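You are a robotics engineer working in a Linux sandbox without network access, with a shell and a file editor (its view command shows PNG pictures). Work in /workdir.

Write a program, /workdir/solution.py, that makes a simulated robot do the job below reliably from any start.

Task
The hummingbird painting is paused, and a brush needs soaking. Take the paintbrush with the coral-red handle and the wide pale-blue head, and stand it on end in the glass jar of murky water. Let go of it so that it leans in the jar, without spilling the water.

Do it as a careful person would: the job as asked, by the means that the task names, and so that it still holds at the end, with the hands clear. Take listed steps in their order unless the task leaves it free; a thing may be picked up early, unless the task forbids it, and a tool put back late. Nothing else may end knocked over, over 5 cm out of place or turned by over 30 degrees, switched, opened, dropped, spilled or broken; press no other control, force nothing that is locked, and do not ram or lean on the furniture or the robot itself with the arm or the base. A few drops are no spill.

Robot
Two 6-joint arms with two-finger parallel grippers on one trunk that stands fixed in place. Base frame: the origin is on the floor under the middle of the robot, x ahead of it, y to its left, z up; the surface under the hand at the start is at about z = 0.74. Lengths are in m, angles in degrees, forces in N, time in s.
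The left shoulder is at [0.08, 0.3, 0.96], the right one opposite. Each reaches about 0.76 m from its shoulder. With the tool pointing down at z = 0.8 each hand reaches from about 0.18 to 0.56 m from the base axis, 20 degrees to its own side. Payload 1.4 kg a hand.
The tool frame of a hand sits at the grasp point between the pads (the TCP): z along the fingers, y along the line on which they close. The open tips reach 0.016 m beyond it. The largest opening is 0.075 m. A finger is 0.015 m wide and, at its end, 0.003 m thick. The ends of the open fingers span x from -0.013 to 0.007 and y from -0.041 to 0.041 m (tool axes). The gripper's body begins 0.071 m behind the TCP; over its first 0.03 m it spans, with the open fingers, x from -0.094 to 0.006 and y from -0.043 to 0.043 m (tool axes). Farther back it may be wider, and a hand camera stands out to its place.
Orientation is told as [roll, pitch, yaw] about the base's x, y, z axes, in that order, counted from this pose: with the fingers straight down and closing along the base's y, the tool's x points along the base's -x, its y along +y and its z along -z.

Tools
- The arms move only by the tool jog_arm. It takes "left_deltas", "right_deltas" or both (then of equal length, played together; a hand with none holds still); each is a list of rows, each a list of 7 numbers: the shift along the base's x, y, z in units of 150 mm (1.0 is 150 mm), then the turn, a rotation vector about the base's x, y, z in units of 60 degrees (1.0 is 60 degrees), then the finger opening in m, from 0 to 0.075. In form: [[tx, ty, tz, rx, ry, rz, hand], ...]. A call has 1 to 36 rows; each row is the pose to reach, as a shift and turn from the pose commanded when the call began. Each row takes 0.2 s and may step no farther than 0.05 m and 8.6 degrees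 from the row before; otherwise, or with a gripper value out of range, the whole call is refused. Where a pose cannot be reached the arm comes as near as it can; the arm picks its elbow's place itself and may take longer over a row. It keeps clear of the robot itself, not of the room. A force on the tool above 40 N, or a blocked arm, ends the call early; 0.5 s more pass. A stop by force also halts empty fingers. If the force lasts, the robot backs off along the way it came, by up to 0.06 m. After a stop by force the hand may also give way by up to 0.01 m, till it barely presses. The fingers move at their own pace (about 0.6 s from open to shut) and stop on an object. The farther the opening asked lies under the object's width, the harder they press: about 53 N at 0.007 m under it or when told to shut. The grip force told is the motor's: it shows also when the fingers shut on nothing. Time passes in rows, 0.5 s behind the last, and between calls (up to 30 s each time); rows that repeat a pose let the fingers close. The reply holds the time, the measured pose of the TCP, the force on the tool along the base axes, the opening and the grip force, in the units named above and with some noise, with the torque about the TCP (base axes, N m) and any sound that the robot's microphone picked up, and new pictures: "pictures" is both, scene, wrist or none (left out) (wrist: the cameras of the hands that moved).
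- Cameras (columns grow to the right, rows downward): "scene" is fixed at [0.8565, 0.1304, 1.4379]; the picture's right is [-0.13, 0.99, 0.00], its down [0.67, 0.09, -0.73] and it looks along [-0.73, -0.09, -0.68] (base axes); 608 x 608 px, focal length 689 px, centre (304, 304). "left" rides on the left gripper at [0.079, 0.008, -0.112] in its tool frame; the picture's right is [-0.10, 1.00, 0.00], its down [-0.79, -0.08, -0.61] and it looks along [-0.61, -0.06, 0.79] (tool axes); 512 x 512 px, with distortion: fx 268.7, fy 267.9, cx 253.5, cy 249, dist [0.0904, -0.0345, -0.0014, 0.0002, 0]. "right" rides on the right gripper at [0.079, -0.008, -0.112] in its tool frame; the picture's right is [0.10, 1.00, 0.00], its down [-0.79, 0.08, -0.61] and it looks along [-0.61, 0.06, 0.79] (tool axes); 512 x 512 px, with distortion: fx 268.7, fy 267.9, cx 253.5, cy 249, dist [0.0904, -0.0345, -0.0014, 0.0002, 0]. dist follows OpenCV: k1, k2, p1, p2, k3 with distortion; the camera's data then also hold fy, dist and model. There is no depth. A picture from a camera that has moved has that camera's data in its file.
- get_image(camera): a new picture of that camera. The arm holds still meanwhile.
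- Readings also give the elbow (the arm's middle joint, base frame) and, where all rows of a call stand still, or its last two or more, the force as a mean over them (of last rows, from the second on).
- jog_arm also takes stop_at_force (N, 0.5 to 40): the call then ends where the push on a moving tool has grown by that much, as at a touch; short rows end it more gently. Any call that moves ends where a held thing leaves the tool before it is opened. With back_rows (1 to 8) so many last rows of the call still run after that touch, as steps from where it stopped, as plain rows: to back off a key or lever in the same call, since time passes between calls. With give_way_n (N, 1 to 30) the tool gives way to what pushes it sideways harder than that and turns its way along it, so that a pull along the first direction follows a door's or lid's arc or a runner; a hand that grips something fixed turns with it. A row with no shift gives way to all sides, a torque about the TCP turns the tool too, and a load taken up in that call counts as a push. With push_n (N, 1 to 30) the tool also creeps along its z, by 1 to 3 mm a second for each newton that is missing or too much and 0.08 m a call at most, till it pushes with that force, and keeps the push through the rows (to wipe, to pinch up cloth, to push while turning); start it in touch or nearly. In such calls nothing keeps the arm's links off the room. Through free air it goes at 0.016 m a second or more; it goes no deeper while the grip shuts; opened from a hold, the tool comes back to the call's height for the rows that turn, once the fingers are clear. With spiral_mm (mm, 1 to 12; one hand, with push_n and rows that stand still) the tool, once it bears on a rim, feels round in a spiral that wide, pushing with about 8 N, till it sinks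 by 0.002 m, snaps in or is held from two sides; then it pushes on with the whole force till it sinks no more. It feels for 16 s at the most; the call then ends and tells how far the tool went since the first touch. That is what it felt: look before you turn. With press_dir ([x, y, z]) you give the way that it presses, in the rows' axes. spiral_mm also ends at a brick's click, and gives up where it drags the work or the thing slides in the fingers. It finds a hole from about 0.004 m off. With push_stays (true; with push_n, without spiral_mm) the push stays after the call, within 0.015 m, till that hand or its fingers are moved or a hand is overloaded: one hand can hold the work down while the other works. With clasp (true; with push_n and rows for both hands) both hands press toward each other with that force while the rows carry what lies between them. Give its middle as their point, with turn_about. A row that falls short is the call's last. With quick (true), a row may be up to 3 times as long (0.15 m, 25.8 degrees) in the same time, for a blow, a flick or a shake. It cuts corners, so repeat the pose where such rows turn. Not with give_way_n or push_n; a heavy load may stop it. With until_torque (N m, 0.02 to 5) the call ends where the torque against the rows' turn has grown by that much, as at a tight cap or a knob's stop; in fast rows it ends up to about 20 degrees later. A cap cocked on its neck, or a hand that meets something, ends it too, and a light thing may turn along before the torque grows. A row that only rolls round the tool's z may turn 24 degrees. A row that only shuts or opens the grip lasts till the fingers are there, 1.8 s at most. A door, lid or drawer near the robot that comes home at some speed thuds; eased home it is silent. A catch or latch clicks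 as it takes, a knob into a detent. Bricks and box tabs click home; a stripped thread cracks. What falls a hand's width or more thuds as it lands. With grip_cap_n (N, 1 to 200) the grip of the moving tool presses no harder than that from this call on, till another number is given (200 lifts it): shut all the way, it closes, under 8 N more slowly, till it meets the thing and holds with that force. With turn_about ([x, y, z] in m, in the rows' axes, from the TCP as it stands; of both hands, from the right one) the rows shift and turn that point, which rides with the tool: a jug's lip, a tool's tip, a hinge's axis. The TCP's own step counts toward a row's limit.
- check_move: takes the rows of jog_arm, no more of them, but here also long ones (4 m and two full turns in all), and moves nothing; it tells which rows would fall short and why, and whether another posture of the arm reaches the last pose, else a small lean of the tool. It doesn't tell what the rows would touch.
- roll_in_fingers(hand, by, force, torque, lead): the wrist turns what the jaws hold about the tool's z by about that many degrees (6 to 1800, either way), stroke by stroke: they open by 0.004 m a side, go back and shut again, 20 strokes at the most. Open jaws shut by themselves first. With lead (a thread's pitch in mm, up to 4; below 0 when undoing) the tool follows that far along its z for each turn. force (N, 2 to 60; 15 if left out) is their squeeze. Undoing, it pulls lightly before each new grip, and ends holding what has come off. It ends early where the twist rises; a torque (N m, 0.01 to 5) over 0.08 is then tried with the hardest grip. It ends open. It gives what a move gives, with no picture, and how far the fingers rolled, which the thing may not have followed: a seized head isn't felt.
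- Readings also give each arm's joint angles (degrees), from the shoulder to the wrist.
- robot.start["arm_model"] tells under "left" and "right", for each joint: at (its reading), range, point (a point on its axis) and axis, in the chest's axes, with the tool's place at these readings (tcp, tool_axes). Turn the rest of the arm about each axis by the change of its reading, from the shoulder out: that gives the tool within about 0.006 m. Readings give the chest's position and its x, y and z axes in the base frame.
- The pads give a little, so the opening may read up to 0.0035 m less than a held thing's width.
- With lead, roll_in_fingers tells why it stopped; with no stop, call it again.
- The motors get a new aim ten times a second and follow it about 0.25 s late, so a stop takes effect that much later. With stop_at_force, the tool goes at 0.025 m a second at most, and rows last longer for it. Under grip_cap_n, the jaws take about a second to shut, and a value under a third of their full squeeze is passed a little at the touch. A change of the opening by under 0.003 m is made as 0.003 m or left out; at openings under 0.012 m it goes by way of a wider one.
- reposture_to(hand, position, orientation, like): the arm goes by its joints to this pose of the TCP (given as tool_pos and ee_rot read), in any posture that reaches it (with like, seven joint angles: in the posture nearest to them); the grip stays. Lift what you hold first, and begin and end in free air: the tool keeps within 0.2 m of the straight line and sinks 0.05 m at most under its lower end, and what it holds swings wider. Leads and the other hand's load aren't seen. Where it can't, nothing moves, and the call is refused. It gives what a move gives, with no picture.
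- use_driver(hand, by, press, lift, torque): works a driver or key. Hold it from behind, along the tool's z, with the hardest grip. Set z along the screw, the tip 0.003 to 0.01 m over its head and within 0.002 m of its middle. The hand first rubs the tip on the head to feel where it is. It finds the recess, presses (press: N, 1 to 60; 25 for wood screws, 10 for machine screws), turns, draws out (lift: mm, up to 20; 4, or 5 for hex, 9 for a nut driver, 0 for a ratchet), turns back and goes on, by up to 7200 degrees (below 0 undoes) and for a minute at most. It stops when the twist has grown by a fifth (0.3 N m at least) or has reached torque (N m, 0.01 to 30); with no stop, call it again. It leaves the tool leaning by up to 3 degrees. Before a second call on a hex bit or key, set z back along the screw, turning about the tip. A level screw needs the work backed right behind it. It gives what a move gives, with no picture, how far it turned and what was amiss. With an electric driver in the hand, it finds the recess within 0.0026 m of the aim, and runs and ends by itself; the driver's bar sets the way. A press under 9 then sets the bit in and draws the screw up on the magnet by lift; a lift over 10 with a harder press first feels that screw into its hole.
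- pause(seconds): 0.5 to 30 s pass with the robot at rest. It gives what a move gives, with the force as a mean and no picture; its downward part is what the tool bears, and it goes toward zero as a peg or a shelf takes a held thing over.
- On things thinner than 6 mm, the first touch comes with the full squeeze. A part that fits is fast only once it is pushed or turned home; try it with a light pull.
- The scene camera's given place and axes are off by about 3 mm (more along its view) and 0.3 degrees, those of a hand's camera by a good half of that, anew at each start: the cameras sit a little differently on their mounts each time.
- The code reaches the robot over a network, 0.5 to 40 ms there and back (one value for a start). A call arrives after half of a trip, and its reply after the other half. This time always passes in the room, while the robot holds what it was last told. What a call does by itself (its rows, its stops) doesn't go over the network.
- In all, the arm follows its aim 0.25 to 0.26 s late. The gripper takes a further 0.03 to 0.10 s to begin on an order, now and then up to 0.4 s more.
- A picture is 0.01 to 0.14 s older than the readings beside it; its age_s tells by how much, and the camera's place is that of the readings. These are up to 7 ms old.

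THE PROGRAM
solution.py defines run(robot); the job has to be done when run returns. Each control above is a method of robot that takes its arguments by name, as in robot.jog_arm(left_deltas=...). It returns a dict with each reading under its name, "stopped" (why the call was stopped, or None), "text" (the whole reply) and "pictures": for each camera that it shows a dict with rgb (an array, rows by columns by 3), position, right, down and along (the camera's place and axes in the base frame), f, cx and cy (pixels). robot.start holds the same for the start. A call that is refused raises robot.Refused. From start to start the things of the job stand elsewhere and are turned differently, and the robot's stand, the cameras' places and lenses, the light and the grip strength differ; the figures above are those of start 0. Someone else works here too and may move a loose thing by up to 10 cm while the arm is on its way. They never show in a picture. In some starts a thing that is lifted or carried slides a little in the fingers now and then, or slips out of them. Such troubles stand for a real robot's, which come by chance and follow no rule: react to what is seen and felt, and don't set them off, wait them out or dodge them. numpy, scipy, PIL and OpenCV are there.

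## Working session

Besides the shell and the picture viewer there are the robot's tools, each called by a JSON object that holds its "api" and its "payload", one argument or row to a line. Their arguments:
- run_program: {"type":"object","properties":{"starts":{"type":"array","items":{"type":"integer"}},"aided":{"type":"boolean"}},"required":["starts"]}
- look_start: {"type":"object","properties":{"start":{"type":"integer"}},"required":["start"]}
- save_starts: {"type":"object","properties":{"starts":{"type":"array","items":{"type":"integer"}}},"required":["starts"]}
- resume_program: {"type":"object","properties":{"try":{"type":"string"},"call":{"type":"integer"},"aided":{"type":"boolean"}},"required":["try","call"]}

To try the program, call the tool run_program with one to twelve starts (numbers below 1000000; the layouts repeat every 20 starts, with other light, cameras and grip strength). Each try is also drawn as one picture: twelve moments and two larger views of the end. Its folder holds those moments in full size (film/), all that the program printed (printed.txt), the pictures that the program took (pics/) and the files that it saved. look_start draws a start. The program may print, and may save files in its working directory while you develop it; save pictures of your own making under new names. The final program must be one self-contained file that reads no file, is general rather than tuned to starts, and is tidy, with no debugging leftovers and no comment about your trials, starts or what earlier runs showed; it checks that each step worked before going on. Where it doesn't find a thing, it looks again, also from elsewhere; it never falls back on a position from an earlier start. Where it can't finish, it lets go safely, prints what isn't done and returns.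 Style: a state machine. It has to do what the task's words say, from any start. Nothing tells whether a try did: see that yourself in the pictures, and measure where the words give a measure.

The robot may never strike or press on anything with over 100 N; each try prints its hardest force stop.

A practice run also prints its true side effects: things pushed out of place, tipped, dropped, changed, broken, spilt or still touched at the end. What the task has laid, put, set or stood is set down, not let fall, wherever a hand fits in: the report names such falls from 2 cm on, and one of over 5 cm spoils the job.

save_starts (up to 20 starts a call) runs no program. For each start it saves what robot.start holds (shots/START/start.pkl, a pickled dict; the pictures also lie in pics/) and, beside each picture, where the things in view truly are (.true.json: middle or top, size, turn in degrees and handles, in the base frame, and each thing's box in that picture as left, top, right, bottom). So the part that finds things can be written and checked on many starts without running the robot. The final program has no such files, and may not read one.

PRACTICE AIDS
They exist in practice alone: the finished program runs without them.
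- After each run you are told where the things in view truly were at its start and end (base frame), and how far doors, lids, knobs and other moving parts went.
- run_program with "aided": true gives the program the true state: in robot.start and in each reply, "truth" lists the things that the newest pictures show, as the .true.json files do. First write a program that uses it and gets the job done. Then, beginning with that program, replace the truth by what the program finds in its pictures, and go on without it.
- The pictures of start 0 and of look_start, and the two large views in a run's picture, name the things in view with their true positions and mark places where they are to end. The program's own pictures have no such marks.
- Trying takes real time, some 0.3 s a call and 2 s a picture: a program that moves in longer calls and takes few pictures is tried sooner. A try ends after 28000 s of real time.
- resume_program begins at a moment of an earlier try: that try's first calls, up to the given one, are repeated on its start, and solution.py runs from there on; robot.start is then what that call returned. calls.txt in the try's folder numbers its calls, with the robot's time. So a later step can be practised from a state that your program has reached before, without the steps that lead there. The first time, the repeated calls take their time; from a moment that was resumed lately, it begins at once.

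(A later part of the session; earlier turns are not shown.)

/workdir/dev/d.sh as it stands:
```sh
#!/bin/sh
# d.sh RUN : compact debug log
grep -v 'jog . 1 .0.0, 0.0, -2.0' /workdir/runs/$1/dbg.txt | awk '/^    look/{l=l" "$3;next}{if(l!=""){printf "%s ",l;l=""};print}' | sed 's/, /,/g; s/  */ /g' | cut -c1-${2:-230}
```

View /tmp/a.png

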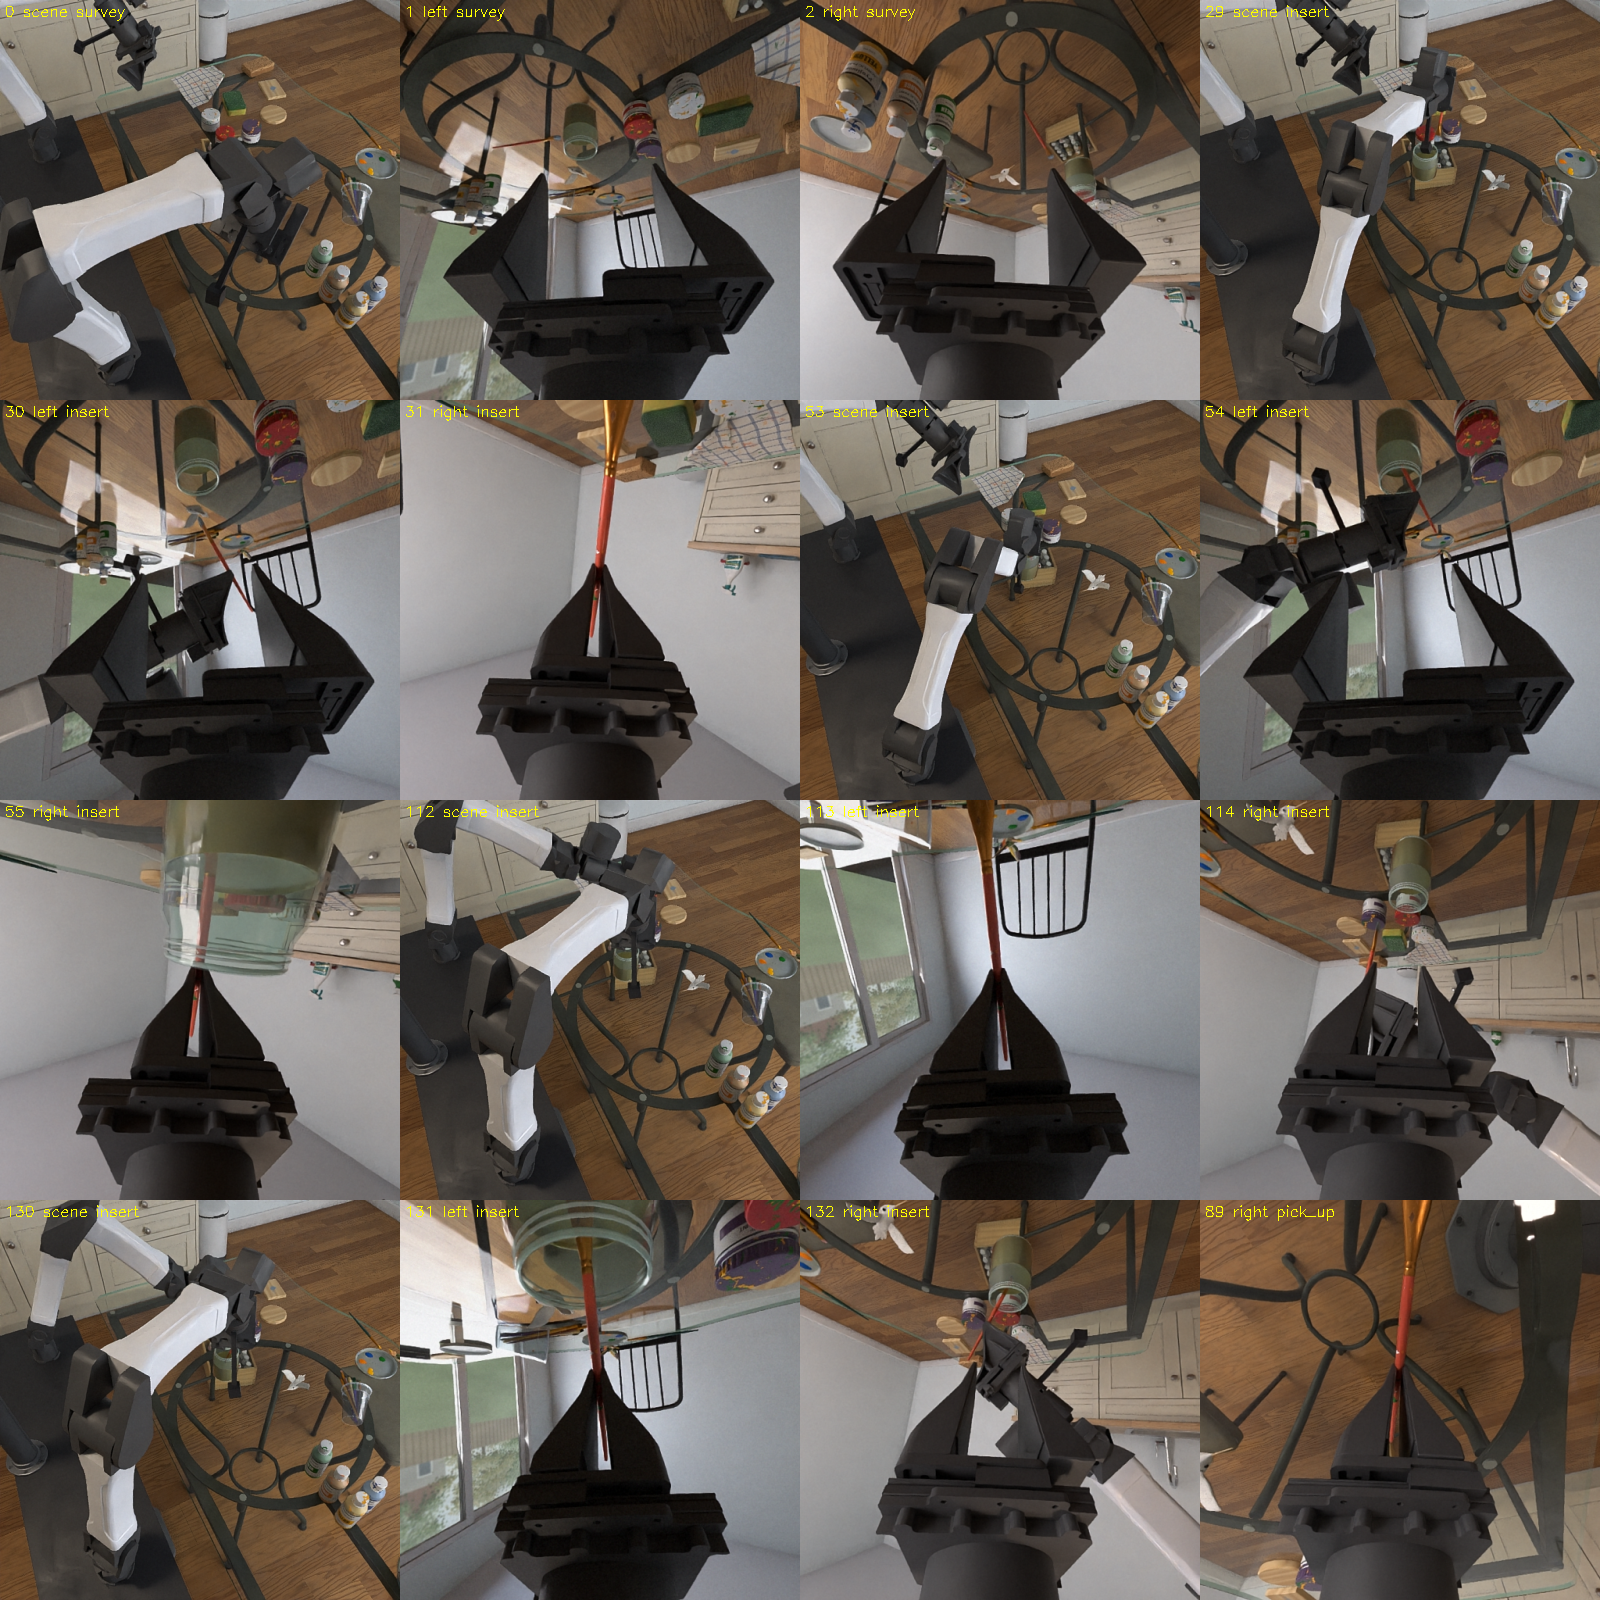

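```bash
cd /workdir && dev/d.sh 006_start5 200 | sed -n '/== carry/,/TROUBLE/p' | head -42; echo; dev/d.sh 006_start4 | grep -v '^ jog'; echo; dev/d.sh 006_start7 | grep -v '^ jog'; python3 - <<'E'
import pickle,numpy as np
for s in range(20):
    d=pickle.load(open(f'/workdir/shots/{s}/start.pkl','rb')); print(s,np.round(d['pictures']['scene']['position'],2),d['left_tool_pos'],d['right_tool_pos'])
E
```

```text
== carry ('left',0.116,0,1) None 
 jog l 22 [126.0,106.6,132.9] t 88.7 [488.5,24.1,927.8] [25.9,-19.4,-90.3] F [1.9,-2.6,-0.4] w 0.0046 
 jog l 22 [50.1,145.4,126.4] t 93.8 [539.9,169.3,1055.5] [1.9,-66.9,-15.8] F [5.3,-2.9,2.9] w 0.0046 
 jog l 3 [0.0,-0.0,-60.0] t 94.9 [539.1,170.1,1005.0] [1.9,-68.0,-15.6] F [-0.7,-0.2,2.8] w 0.0046 
 jog r 20 [82.7,287.8,-2.6] t 99.4 [424.2,17.8,1044.9] [-0.1,-43.2,65.6] F [-4.1,-2.0,-2.5] w 0.0315 
== insert ('left',0.116,0,1) None 
 #19 #20 #21 fit B ['s:1.30/17hf','l:0.93/7f'] J ['s:0.89/48','r:0.76/42'] tip-jar [16.4,-6.1,51.6] lean 22 place 120 tilt -0 ERR tip [4.3,1.4,3.3] mid [6.3,4.5,3.0] ax 2 jar [1.5,-6.9]
 jog l 2 [-12.8,7.5,-6.4] t 100.6 [527.1,178.1,988.1] [-0.1,-67.1,-13.4] F [7.2,-2.3,1.0] w 0.0046 
 #22 #23 #24 fit B ['s:1.45/18hft','l:0.99/8f','r:0.74/7h'] J ['s:0.93/48','r:0.72/44'] tip-jar [-11.8,-1.9,17.2] lean 21 place 120 tilt 2 ERR tip [-8.8,-1.3,-13.6] mid [-12.5,-2.6,-12.5] ax 2 jar [1.
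 jog l 4 [20.0,8.4,26.6] t 102.3 [544.7,187.2,1021.0] [-8.5,-67.1,-4.0] F [-6.6,0.4,-2.9] w 0.0046 
 #25 #26 #27 fit B ['s:1.45/18hft','l:0.97/7f'] J ['s:0.93/48','r:0.76/41'] tip-jar [21.1,2.1,69.9] lean 21 place 120 tilt 1 ERR tip [6.2,2.1,5.7] mid [5.0,2.1,6.1] ax 1 jar [1.6,-6.8]
 jog l 4 [-16.5,-6.6,-25.1] t 103.9 [530.5,180.9,991.7] [-5.1,-65.6,-7.6] F [3.2,-0.3,0.6] w 0.0046 
 #28 #29 #30 fit B ['l:1.01/8f','r:0.73/8h'] J ['s:0.89/48','r:0.74/41'] tip-jar [-22.4,-19.5,22.5] lean 24 place 120 tilt 1 ERR tip [-19.8,-19.0,-13.0] mid [-18.2,-7.8,-13.3] ax 6 jar [1.5,-6.8]
 jog l 4 [19.6,1.9,25.8] t 105.5 [547.4,183.4,1020.4] [11.3,-67.8,-25.4] F [-3.7,1.8,-2.5] w 0.0046 
 #31 #32 #33 fit B ['s:1.38/18hft','l:0.96/7f'] J ['s:0.86/48','r:0.75/41'] tip-jar [29.1,15.9,70.1] lean 22 place 119 tilt 1 ERR tip [4.2,4.3,6.5] mid [5.5,3.4,5.8] ax 1 jar [1.9,-6.8]
!! TROUBLE the brush could not be steered into the jar
== carry ('left',0.116,0,1) None the brush could not be steered into the jar
 jog l 22 [116.9,101.0,131.5] t 172.2 [488.2,28.4,924.9] [25.2,-19.0,-89.9] F [7.8,-6.0,0.9] w 0.0046 
 jog l 22 [49.5,142.1,130.8] t 177.1 [539.1,169.9,1057.5] [-0.8,-66.8,-12.9] F [2.4,-0.9,2.0] w 0.0046 
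 jog l 2 [-0.0,0.0,-60.0] t 178.0 [538.5,169.9,1007.7] [-1.1,-68.1,-12.6] F [-2.4,1.6,1.8] w 0.0046 
 jog r 20 [83.7,288.0,4.9] t 182.6 [423.5,16.8,1045.1] [0.0,-42.4,64.9] F [-4.8,-2.6,-2.2] w 0.0315 
== insert ('left',0.116,0,1) None the brush could not be steered into the jar
 #44 #45 #46 fit B ['s:1.21/18hft','l:1.03/8f'] J ['s:0.86/48','r:0.72/42'] tip-jar [33.5,-17.8,42.5] lean 16 place 120 tilt 6 ERR tip [-8.5,-0.2,0.6] mid [12.1,6.6,-2.7] ax 13 jar [1.6,-7.1]
 jog l 2 [-16.9,3.5,1.2] t 183.9 [520.8,176.7,993.1] [6.8,-59.4,-20.9] F [-1.0,1.1,-4.2] w 0.0046 
 #47 #48 #49 fit B ['s:1.49/17hf','l:1.09/8f','r:0.90/14t'] J ['s:0.89/48','r:0.75/43'] tip-jar [2.6,3.8,20.6] lean 14 place 122 tilt 18 ERR tip [-7.7,1.1,-9.2] mid [-7.1,-0.9,-9.7] ax 1 jar [1.7,-6.7
 jog l 4 [27.5,5.4,19.2] t 185.6 [547.4,179.4,1023.4] [-3.4,-51.2,-10.1] F [-8.7,1.3,-3.7] w 0.0046 
 #50 #51 #52 fit B ['s:1.41/18hft','l:1.11/8f'] J ['s:0.93/48','r:0.75/41'] tip-jar [21.9,-0.0,70.2] lean 20 place 122 tilt 18 ERR tip [7.9,3.4,5.6] mid [6.4,3.1,6.1] ax 1 jar [1.6,-6.8]
 jog l 3 [-14.0,-0.8,-26.1] t 187.0 [535.6,179.5,993.4] [-4.3,-48.4,-9.2] F [6.6,-0.9,1.7] w 0.0046 
 #53 #54 #55 fit B ['l:1.09/8f','r:0.75/9h'] J ['s:0.85/48','r:0.75/43'] tip-jar [-22.9,-18.1,21.4] lean 25 place 122 tilt 20 ERR tip [-19.2,-16.6,-14.1] mid [-17.0,-5.3,-14.7] ax 7 jar [1.8,-6.8]
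 jog l 4 [18.7,-0.1,27.1] t 188.6 [552.6,180.5,1023.8] [5.0,-51.2,-18.7] F [-7.2,3.8,-4.4] w 0.0046 
 #56 #57 #58 fit B ['s:1.36/18hft','l:1.11/8f'] J ['s:0.86/48','r:0.75/43'] tip-jar [28.2,14.0,71.0] lean 22 place 122 tilt 18 ERR tip [4.0,3.5,5.3] mid [4.7,2.9,5.0] ax 1 jar [1.8,-6.8]
!! TROUBLE the brush could not be steered into the jar
== carry ('left',0.116,0,1) None the brush could not be steered into the jar
 jog l 22 [115.7,98.8,128.1] t 253.1 [487.4,22.5,922.2] [25.1,-17.9,-91.6] F [2.4,-3.7,0.6] w 0.0046 
 jog l 22 [49.2,140.3,124.6] t 258.0 [538.5,162.8,1048.3] [7.8,-65.3,-23.1] F [-0.4,-1.0,-0.3] w 0.0046 
 jog l 3 [-0.0,6.6,-53.7] t 259.1 [539.0,170.3,1006.2] [2.9,-68.6,-16.6] F [-0.1,0.1,2.6] w 0.0046 
 jog r 20 [84.1,287.2,5.9] t 263.6 [423.4,16.6,1044.5] [0.0,-42.2,65.1] F [-4.8,-3.7,-2.9] w 0.0315 
== insert ('left',0.116,0,1) None the brush could not be steered into the jar
 #69 #70 #71 fit B ['s:1.27/18hft','l:0.96/8f'] J ['s:0.90/48','r:0.72/42'] tip-jar [19.6,-4.7,53.2] lean 21 place 120 tilt 1 ERR tip [5.9,2.8,5.5] mid [6.5,3.5,5.4] ax 1 jar [1.5,-6.9]
 jog l 2 [-12.2,8.8,-8.4] t 264.8 [528.0,178.8,987.3] [-4.1,-66.1,-8.8] F [5.3,-1.6,-0.3] w 0.0046 
 #72 #73 #74 fit B ['l:0.96/8f','r:0.75/8h'] J ['s:0.92/48','r:0.69/41'] tip-jar [-18.2,-20.0,18.9] lean 23 place 120 tilt 2 ERR tip [-15.3,-16.3,-11.9] mid [-14.5,-5.0,-11.8] ax 7 jar [1.4,-6.8]
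 jog l 4 [19.2,3.9,27.7] t 266.4 [543.1,182.5,1019.8] [9.1,-66.7,-23.2] F [-8.3,0.2,-2.2] w 0.0046 

== survey None None 
 #0 #1 #2 lying s:1.43/18hft [459.2,-166.8,743.6] in tool None ERR [0.5,-3.9,-0.4]
 plan room 12 ('right',0.116,0,1) None jar [481.5,12.7,834.0] true [0.48 0.016 0.834]
== approach ('right',0.116,0,1) None 
 #3 lying r:1.48/18hft [460.4,-154.9,746.6] in tool [-3.2,12.5,98.7] ERR [1.7,8.0,2.6]
 #4 lying r:1.48/17ft [460.4,-154.9,746.4] in tool [0.6,-0.6,102.4] ERR [1.7,8.0,2.4]
 #5 lying r:1.40/17ft [461.0,-157.4,746.1] in tool [4.0,-2.9,52.9] ERR [-3.8,7.9,2.1]
== straddle ('right',0.116,0,1) None 
 #6 == survey ('right',0.116,0,1) None the brush did not stay where it was seen
 #7 #8 #9 lying s:1.12/11hf [544.1,-205.7,743.5] in tool None ERR [-0.6,-3.7,-0.5]
 plan room -23 ('right',0.085,0,1) [0.45,-0.15,0.74] jar [481.5,12.7,834.0] true [0.48 0.016 0.834]
 #10 #11 #12 plan room -23 ('right',0.085,0,1) [0.45,-0.15,0.74] jar [481.5,12.7,834.0] true [0.48 0.016 0.834]
 #13 #14 #15 plan room -23 ('right',0.085,0,1) [0.45,-0.15,0.74] jar [481.5,12.7,834.0] true [0.48 0.016 0.834]
== give_up ('right',0.116,0,1) None no arm can get at the brush

== survey None None 
 #0 #1 #2 lying s:1.44/18hft [426.1,-125.5,743.5] in tool None ERR [-4.1,-4.1,-0.5]
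 plan room 20 ('right',0.116,0,1) None jar [533.0,17.9,834.0] true [0.536 0.021 0.834]
== approach ('right',0.116,0,1) None 
 #3 lying r:1.49/18hft [431.0,-111.3,744.0] in tool [-17.0,-0.4,103.5] ERR [0.8,10.1,0.0]
 #4 lying r:1.47/17ft [430.2,-111.7,744.9] in tool [2.3,0.6,99.1] ERR [0.0,9.7,0.9]
 #5 lying r:1.45/17ft [430.9,-114.9,744.7] in tool [6.3,0.4,54.3] ERR [-2.2,10.4,0.7]
== straddle ('right',0.116,0,1) None 
 #6 lying r:0.95/14 [472.1,-155.5,745.2] in tool [22.7,-54.7,16.7] ERR [1.9,12.9,1.2]
== survey ('right',0.116,0,1) None the brush did not stay where it was seen
 #7 #8 #9 lying s:1.47/18hft [466.5,-172.8,743.6] in tool None ERR [-3.7,-4.4,-0.4]
 plan room 20 ('right',0.116,0,1) None jar [533.0,17.9,834.0] true [0.536 0.021 0.834]
== approach ('right',0.116,0,1) None the brush did not stay where it was seen
 #10 lying r:1.49/18hft [472.2,-160.7,744.5] in tool [-13.4,-3.6,101.0] ERR [2.0,7.7,0.5]
 #11 lying r:1.49/17ft [471.6,-160.8,744.7] in tool [1.2,0.8,100.0] ERR [1.4,7.5,0.7]
 #12 lying r:1.43/17ft [470.9,-161.7,744.9] in tool [6.3,3.4,54.3] ERR [0.7,6.7,0.9]
== straddle ('right',0.116,0,1) None the brush did not stay where it was seen
 #13 lying r:1.45/17ft [470.3,-163.9,745.2] in tool [2.0,-1.7,17.4] ERR [0.1,4.4,1.2]
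 #14 lying r:1.42/17ft [469.8,-165.7,744.6] in tool [2.5,-1.1,-0.9] ERR [-0.4,2.7,0.6]
== pick_up ('right',0.116,0,1) None the brush did not stay where it was seen
 #15 fit B ['r:1.36/8f'] J [] tip-jar [-112.9,-293.2,-51.8] lean 91 place 117 tilt 0 ERR tip [3.5,0.8,40.8] mid [2.7,6.4,8.2] ax 19 jar [-3.0,-3.1]
== carry ('right',0.116,0,1) None the brush did not stay where it was seen
== insert ('right',0.116,0,1) None the brush did not stay where it was seen
 #16 #17 #18 fit B ['l:1.13/17hft','r:1.27/7f'] J ['s:0.83/47','l:0.76/42'] tip-jar [36.9,25.7,43.7] lean 3 place 118 tilt 17 ERR tip [-7.4,7.4,5.1] mid [-4.9,6.9,5.0] ax 1 jar [-2.7,-2.6]
 #19 #20 #21 fit B ['l:1.06/16hft','r:1.30/7f'] J ['s:0.85/48','l:0.76/43'] tip-jar [2.3,-0.1,42.3] lean 22 place 118 tilt 18 ERR tip [-4.6,5.9,3.7] mid [-3.2,5.9,3.2] ax 1 jar [-2.6,-2.5]
 #22 #23 #24 fit B ['l:1.16/16hft','r:1.36/7f'] J ['s:0.83/47','l:0.72/42'] tip-jar [4.3,0.9,15.3] lean 22 place 118 tilt 19 ERR tip [-5.5,4.9,3.6] mid [-4.3,5.6,3.1] ax 1 jar [-2.8,-2.6]
 #25 #26 #27 fit B ['l:1.11/16hft','r:1.31/7f'] J ['s:0.78/45','l:0.73/43','r:0.63/32'] tip-jar [2.8,-6.1,-31.7] lean 22 place 120 tilt 23 ERR tip [0.2,-0.2,0.1] mid [-1.0,0.4,0.3] ax 1 jar [-2.7,-2.5]
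 #28 #29 #30 fit B ['l:1.18/16hft','r:1.27/8f'] J ['s:0.77/45','l:0.71/43'] tip-jar [-6.9,3.0,-18.2] lean 23 place 118 tilt 20 ERR tip [-5.6,5.6,3.9] mid [-5.9,5.7,4.0] ax 0 jar [-3.0,-2.8]
 #31 #32 #33 fit B ['l:0.91/15ft','r:1.28/7f'] J ['s:0.80/46','l:0.73/42','r:0.76/38'] tip-jar [-4.2,-3.7,-53.2] lean 23 place 119 tilt 21 ERR tip [0.1,0.0,-1.0] mid [-0.6,-0.1,-0.8] ax 0 jar [-2.9,-2.5]
 #34 #35 #36 fit B ['l:0.77/13t','r:0.89/7'] J ['s:0.78/44','r:0.61/41'] tip-jar [-22.4,-23.7,-70.8] lean 23 place 113 tilt 15 ERR tip [-8.3,-11.9,15.9] mid [-9.5,-8.2,15.5] ax 2 jar [-2.6,-2.7]
 #37 #38 #39 fit B ['l:0.73/13','r:0.92/8f'] J ['s:0.78/44','l:0.66/39','r:0.61/41'] tip-jar [3.8,-4.1,-85.9] lean 19 place 124 tilt 18 ERR tip [6.2,-3.3,-2.0] mid [1.7,0.1,-1.3] ax 3 jar [-2.1,-2.2]
 #40 #41 #42 fit B ['l:0.79/11t','r:0.99/5'] J ['s:0.78/43'] tip-jar [-22.0,1.6,-75.2] lean 25 place 120 tilt 18 ERR tip [-2.5,4.4,12.0] mid [0.6,5.3,10.6] ax 2 jar [-3.1,-2.3]
 #43 #44 #45 fit B ['l:0.73/13t','r:0.95/7'] J ['s:0.78/44'] tip-jar [-13.8,-2.1,-76.5] lean 22 place 117 tilt 17 ERR tip [-0.1,2.5,14.8] mid [1.2,3.9,14.2] ax 1 jar [-3.1,-2.2]
== release ('right',0.116,0,1) None the brush did not stay where it was seen
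== survey ('right',0.116,0,1) None the brush did not stay where it was seen
 #46 #47 #48 stands False
 #49 #50 #51 fit B ['l:0.89/15t','r:0.92/15t'] J ['s:0.87/48','l:0.82/46','r:0.90/46'] tip-jar [-31.5,-17.3,-91.8] lean 36 ERR tip [-6.9,-5.2,2.1] mid [2.1,-0.4,-4.4] ax 7 jar [-3.2,-2.0]
 fit B ['l:0.88/12t','r:0.95/12t'] J ['s:0.87/48','l:0.82/46','r:0.90/46'] tip-jar [-31.9,-16.7,-90.0] lean 36 ERR tip [-7.3,-4.7,3.9] mid [2.4,-0.0,-3.0] ax 7 jar [-3.2,-2.0]
 stands True
== finish ('right',0.116,0,1) None the brush did not stay where it was seen
0 [0.86 0.13 1.44] [0.303, 0.2981, 1.0262] [0.3005, -0.2559, 1.0262]
1 [ 0.12 -0.53  1.6 ] [0.2973, 0.1542, 1.0266] [0.2761, -0.4424, 1.0237]
2 [ 1.12 -0.19  1.37] [0.2566, 0.0899, 1.0269] [0.2484, -0.4742, 1.0242]
3 [ 0.86 -0.28  1.33] [0.2825, 0.1783, 1.0263] [0.2619, -0.0794, 1.0262]
4 [0.95 0.35 1.35] [0.3033, 0.3001, 1.029] [0.2932, -0.1654, 1.0295]
5 [0.93 0.28 1.36] [0.2984, 0.1479, 1.0271] [0.2571, -0.0917, 1.0263]
6 [ 0.96 -0.29  1.39] [0.2499, 0.1124, 1.026] [0.2517, -0.1036, 1.0263]
7 [0.88 0.22 1.4 ] [0.2664, 0.0682, 1.0256] [0.2965, -0.1509, 1.0267]
8 [ 0.97 -0.2   1.35] [0.3039, 0.2501, 1.0261] [0.2627, -0.0753, 1.026]
9 [ 0.42 -0.62  1.64] [0.3001, 0.144, 1.0264] [0.2659, -0.4573, 1.0237]
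10 [0.85 0.48 1.37] [0.2909, 0.167, 1.0263] [0.2568, -0.0937, 1.0262]
11 [ 0.74 -0.1   1.52] [0.2569, 0.089, 1.0271] [0.2757, -0.1865, 1.0257]
12 [0.93 0.18 1.39] [0.3064, 0.3, 1.0257] [0.2918, -0.2648, 1.0258]
13 [0.89 0.05 1.43] [0.2607, 0.0836, 1.0264] [0.3156, -0.2359, 1.0264]
14 [0.8  0.16 1.52] [0.2493, 0.1072, 1.0265] [0.3081, -0.145, 1.0265]
15 [0.7  0.43 1.51] [0.306, 0.298, 1.0257] [0.2811, -0.1777, 1.026]
16 [ 0.97 -0.47  1.51] [0.2503, 0.1066, 1.0266] [0.2698, -0.4515, 1.0226]
17 [ 0.71 -0.25  1.5 ] [0.2935, 0.1573, 1.0269] [0.2619, -0.0791, 1.0265]
18 [0.53 0.44 1.5 ] [0.2628, 0.0757, 1.0259] [0.2955, -0.1617, 1.0294]
19 [ 1.12 -0.26  1.62] [0.2545, 0.1007, 1.0261] [0.2528, -0.1058, 1.0262]
```

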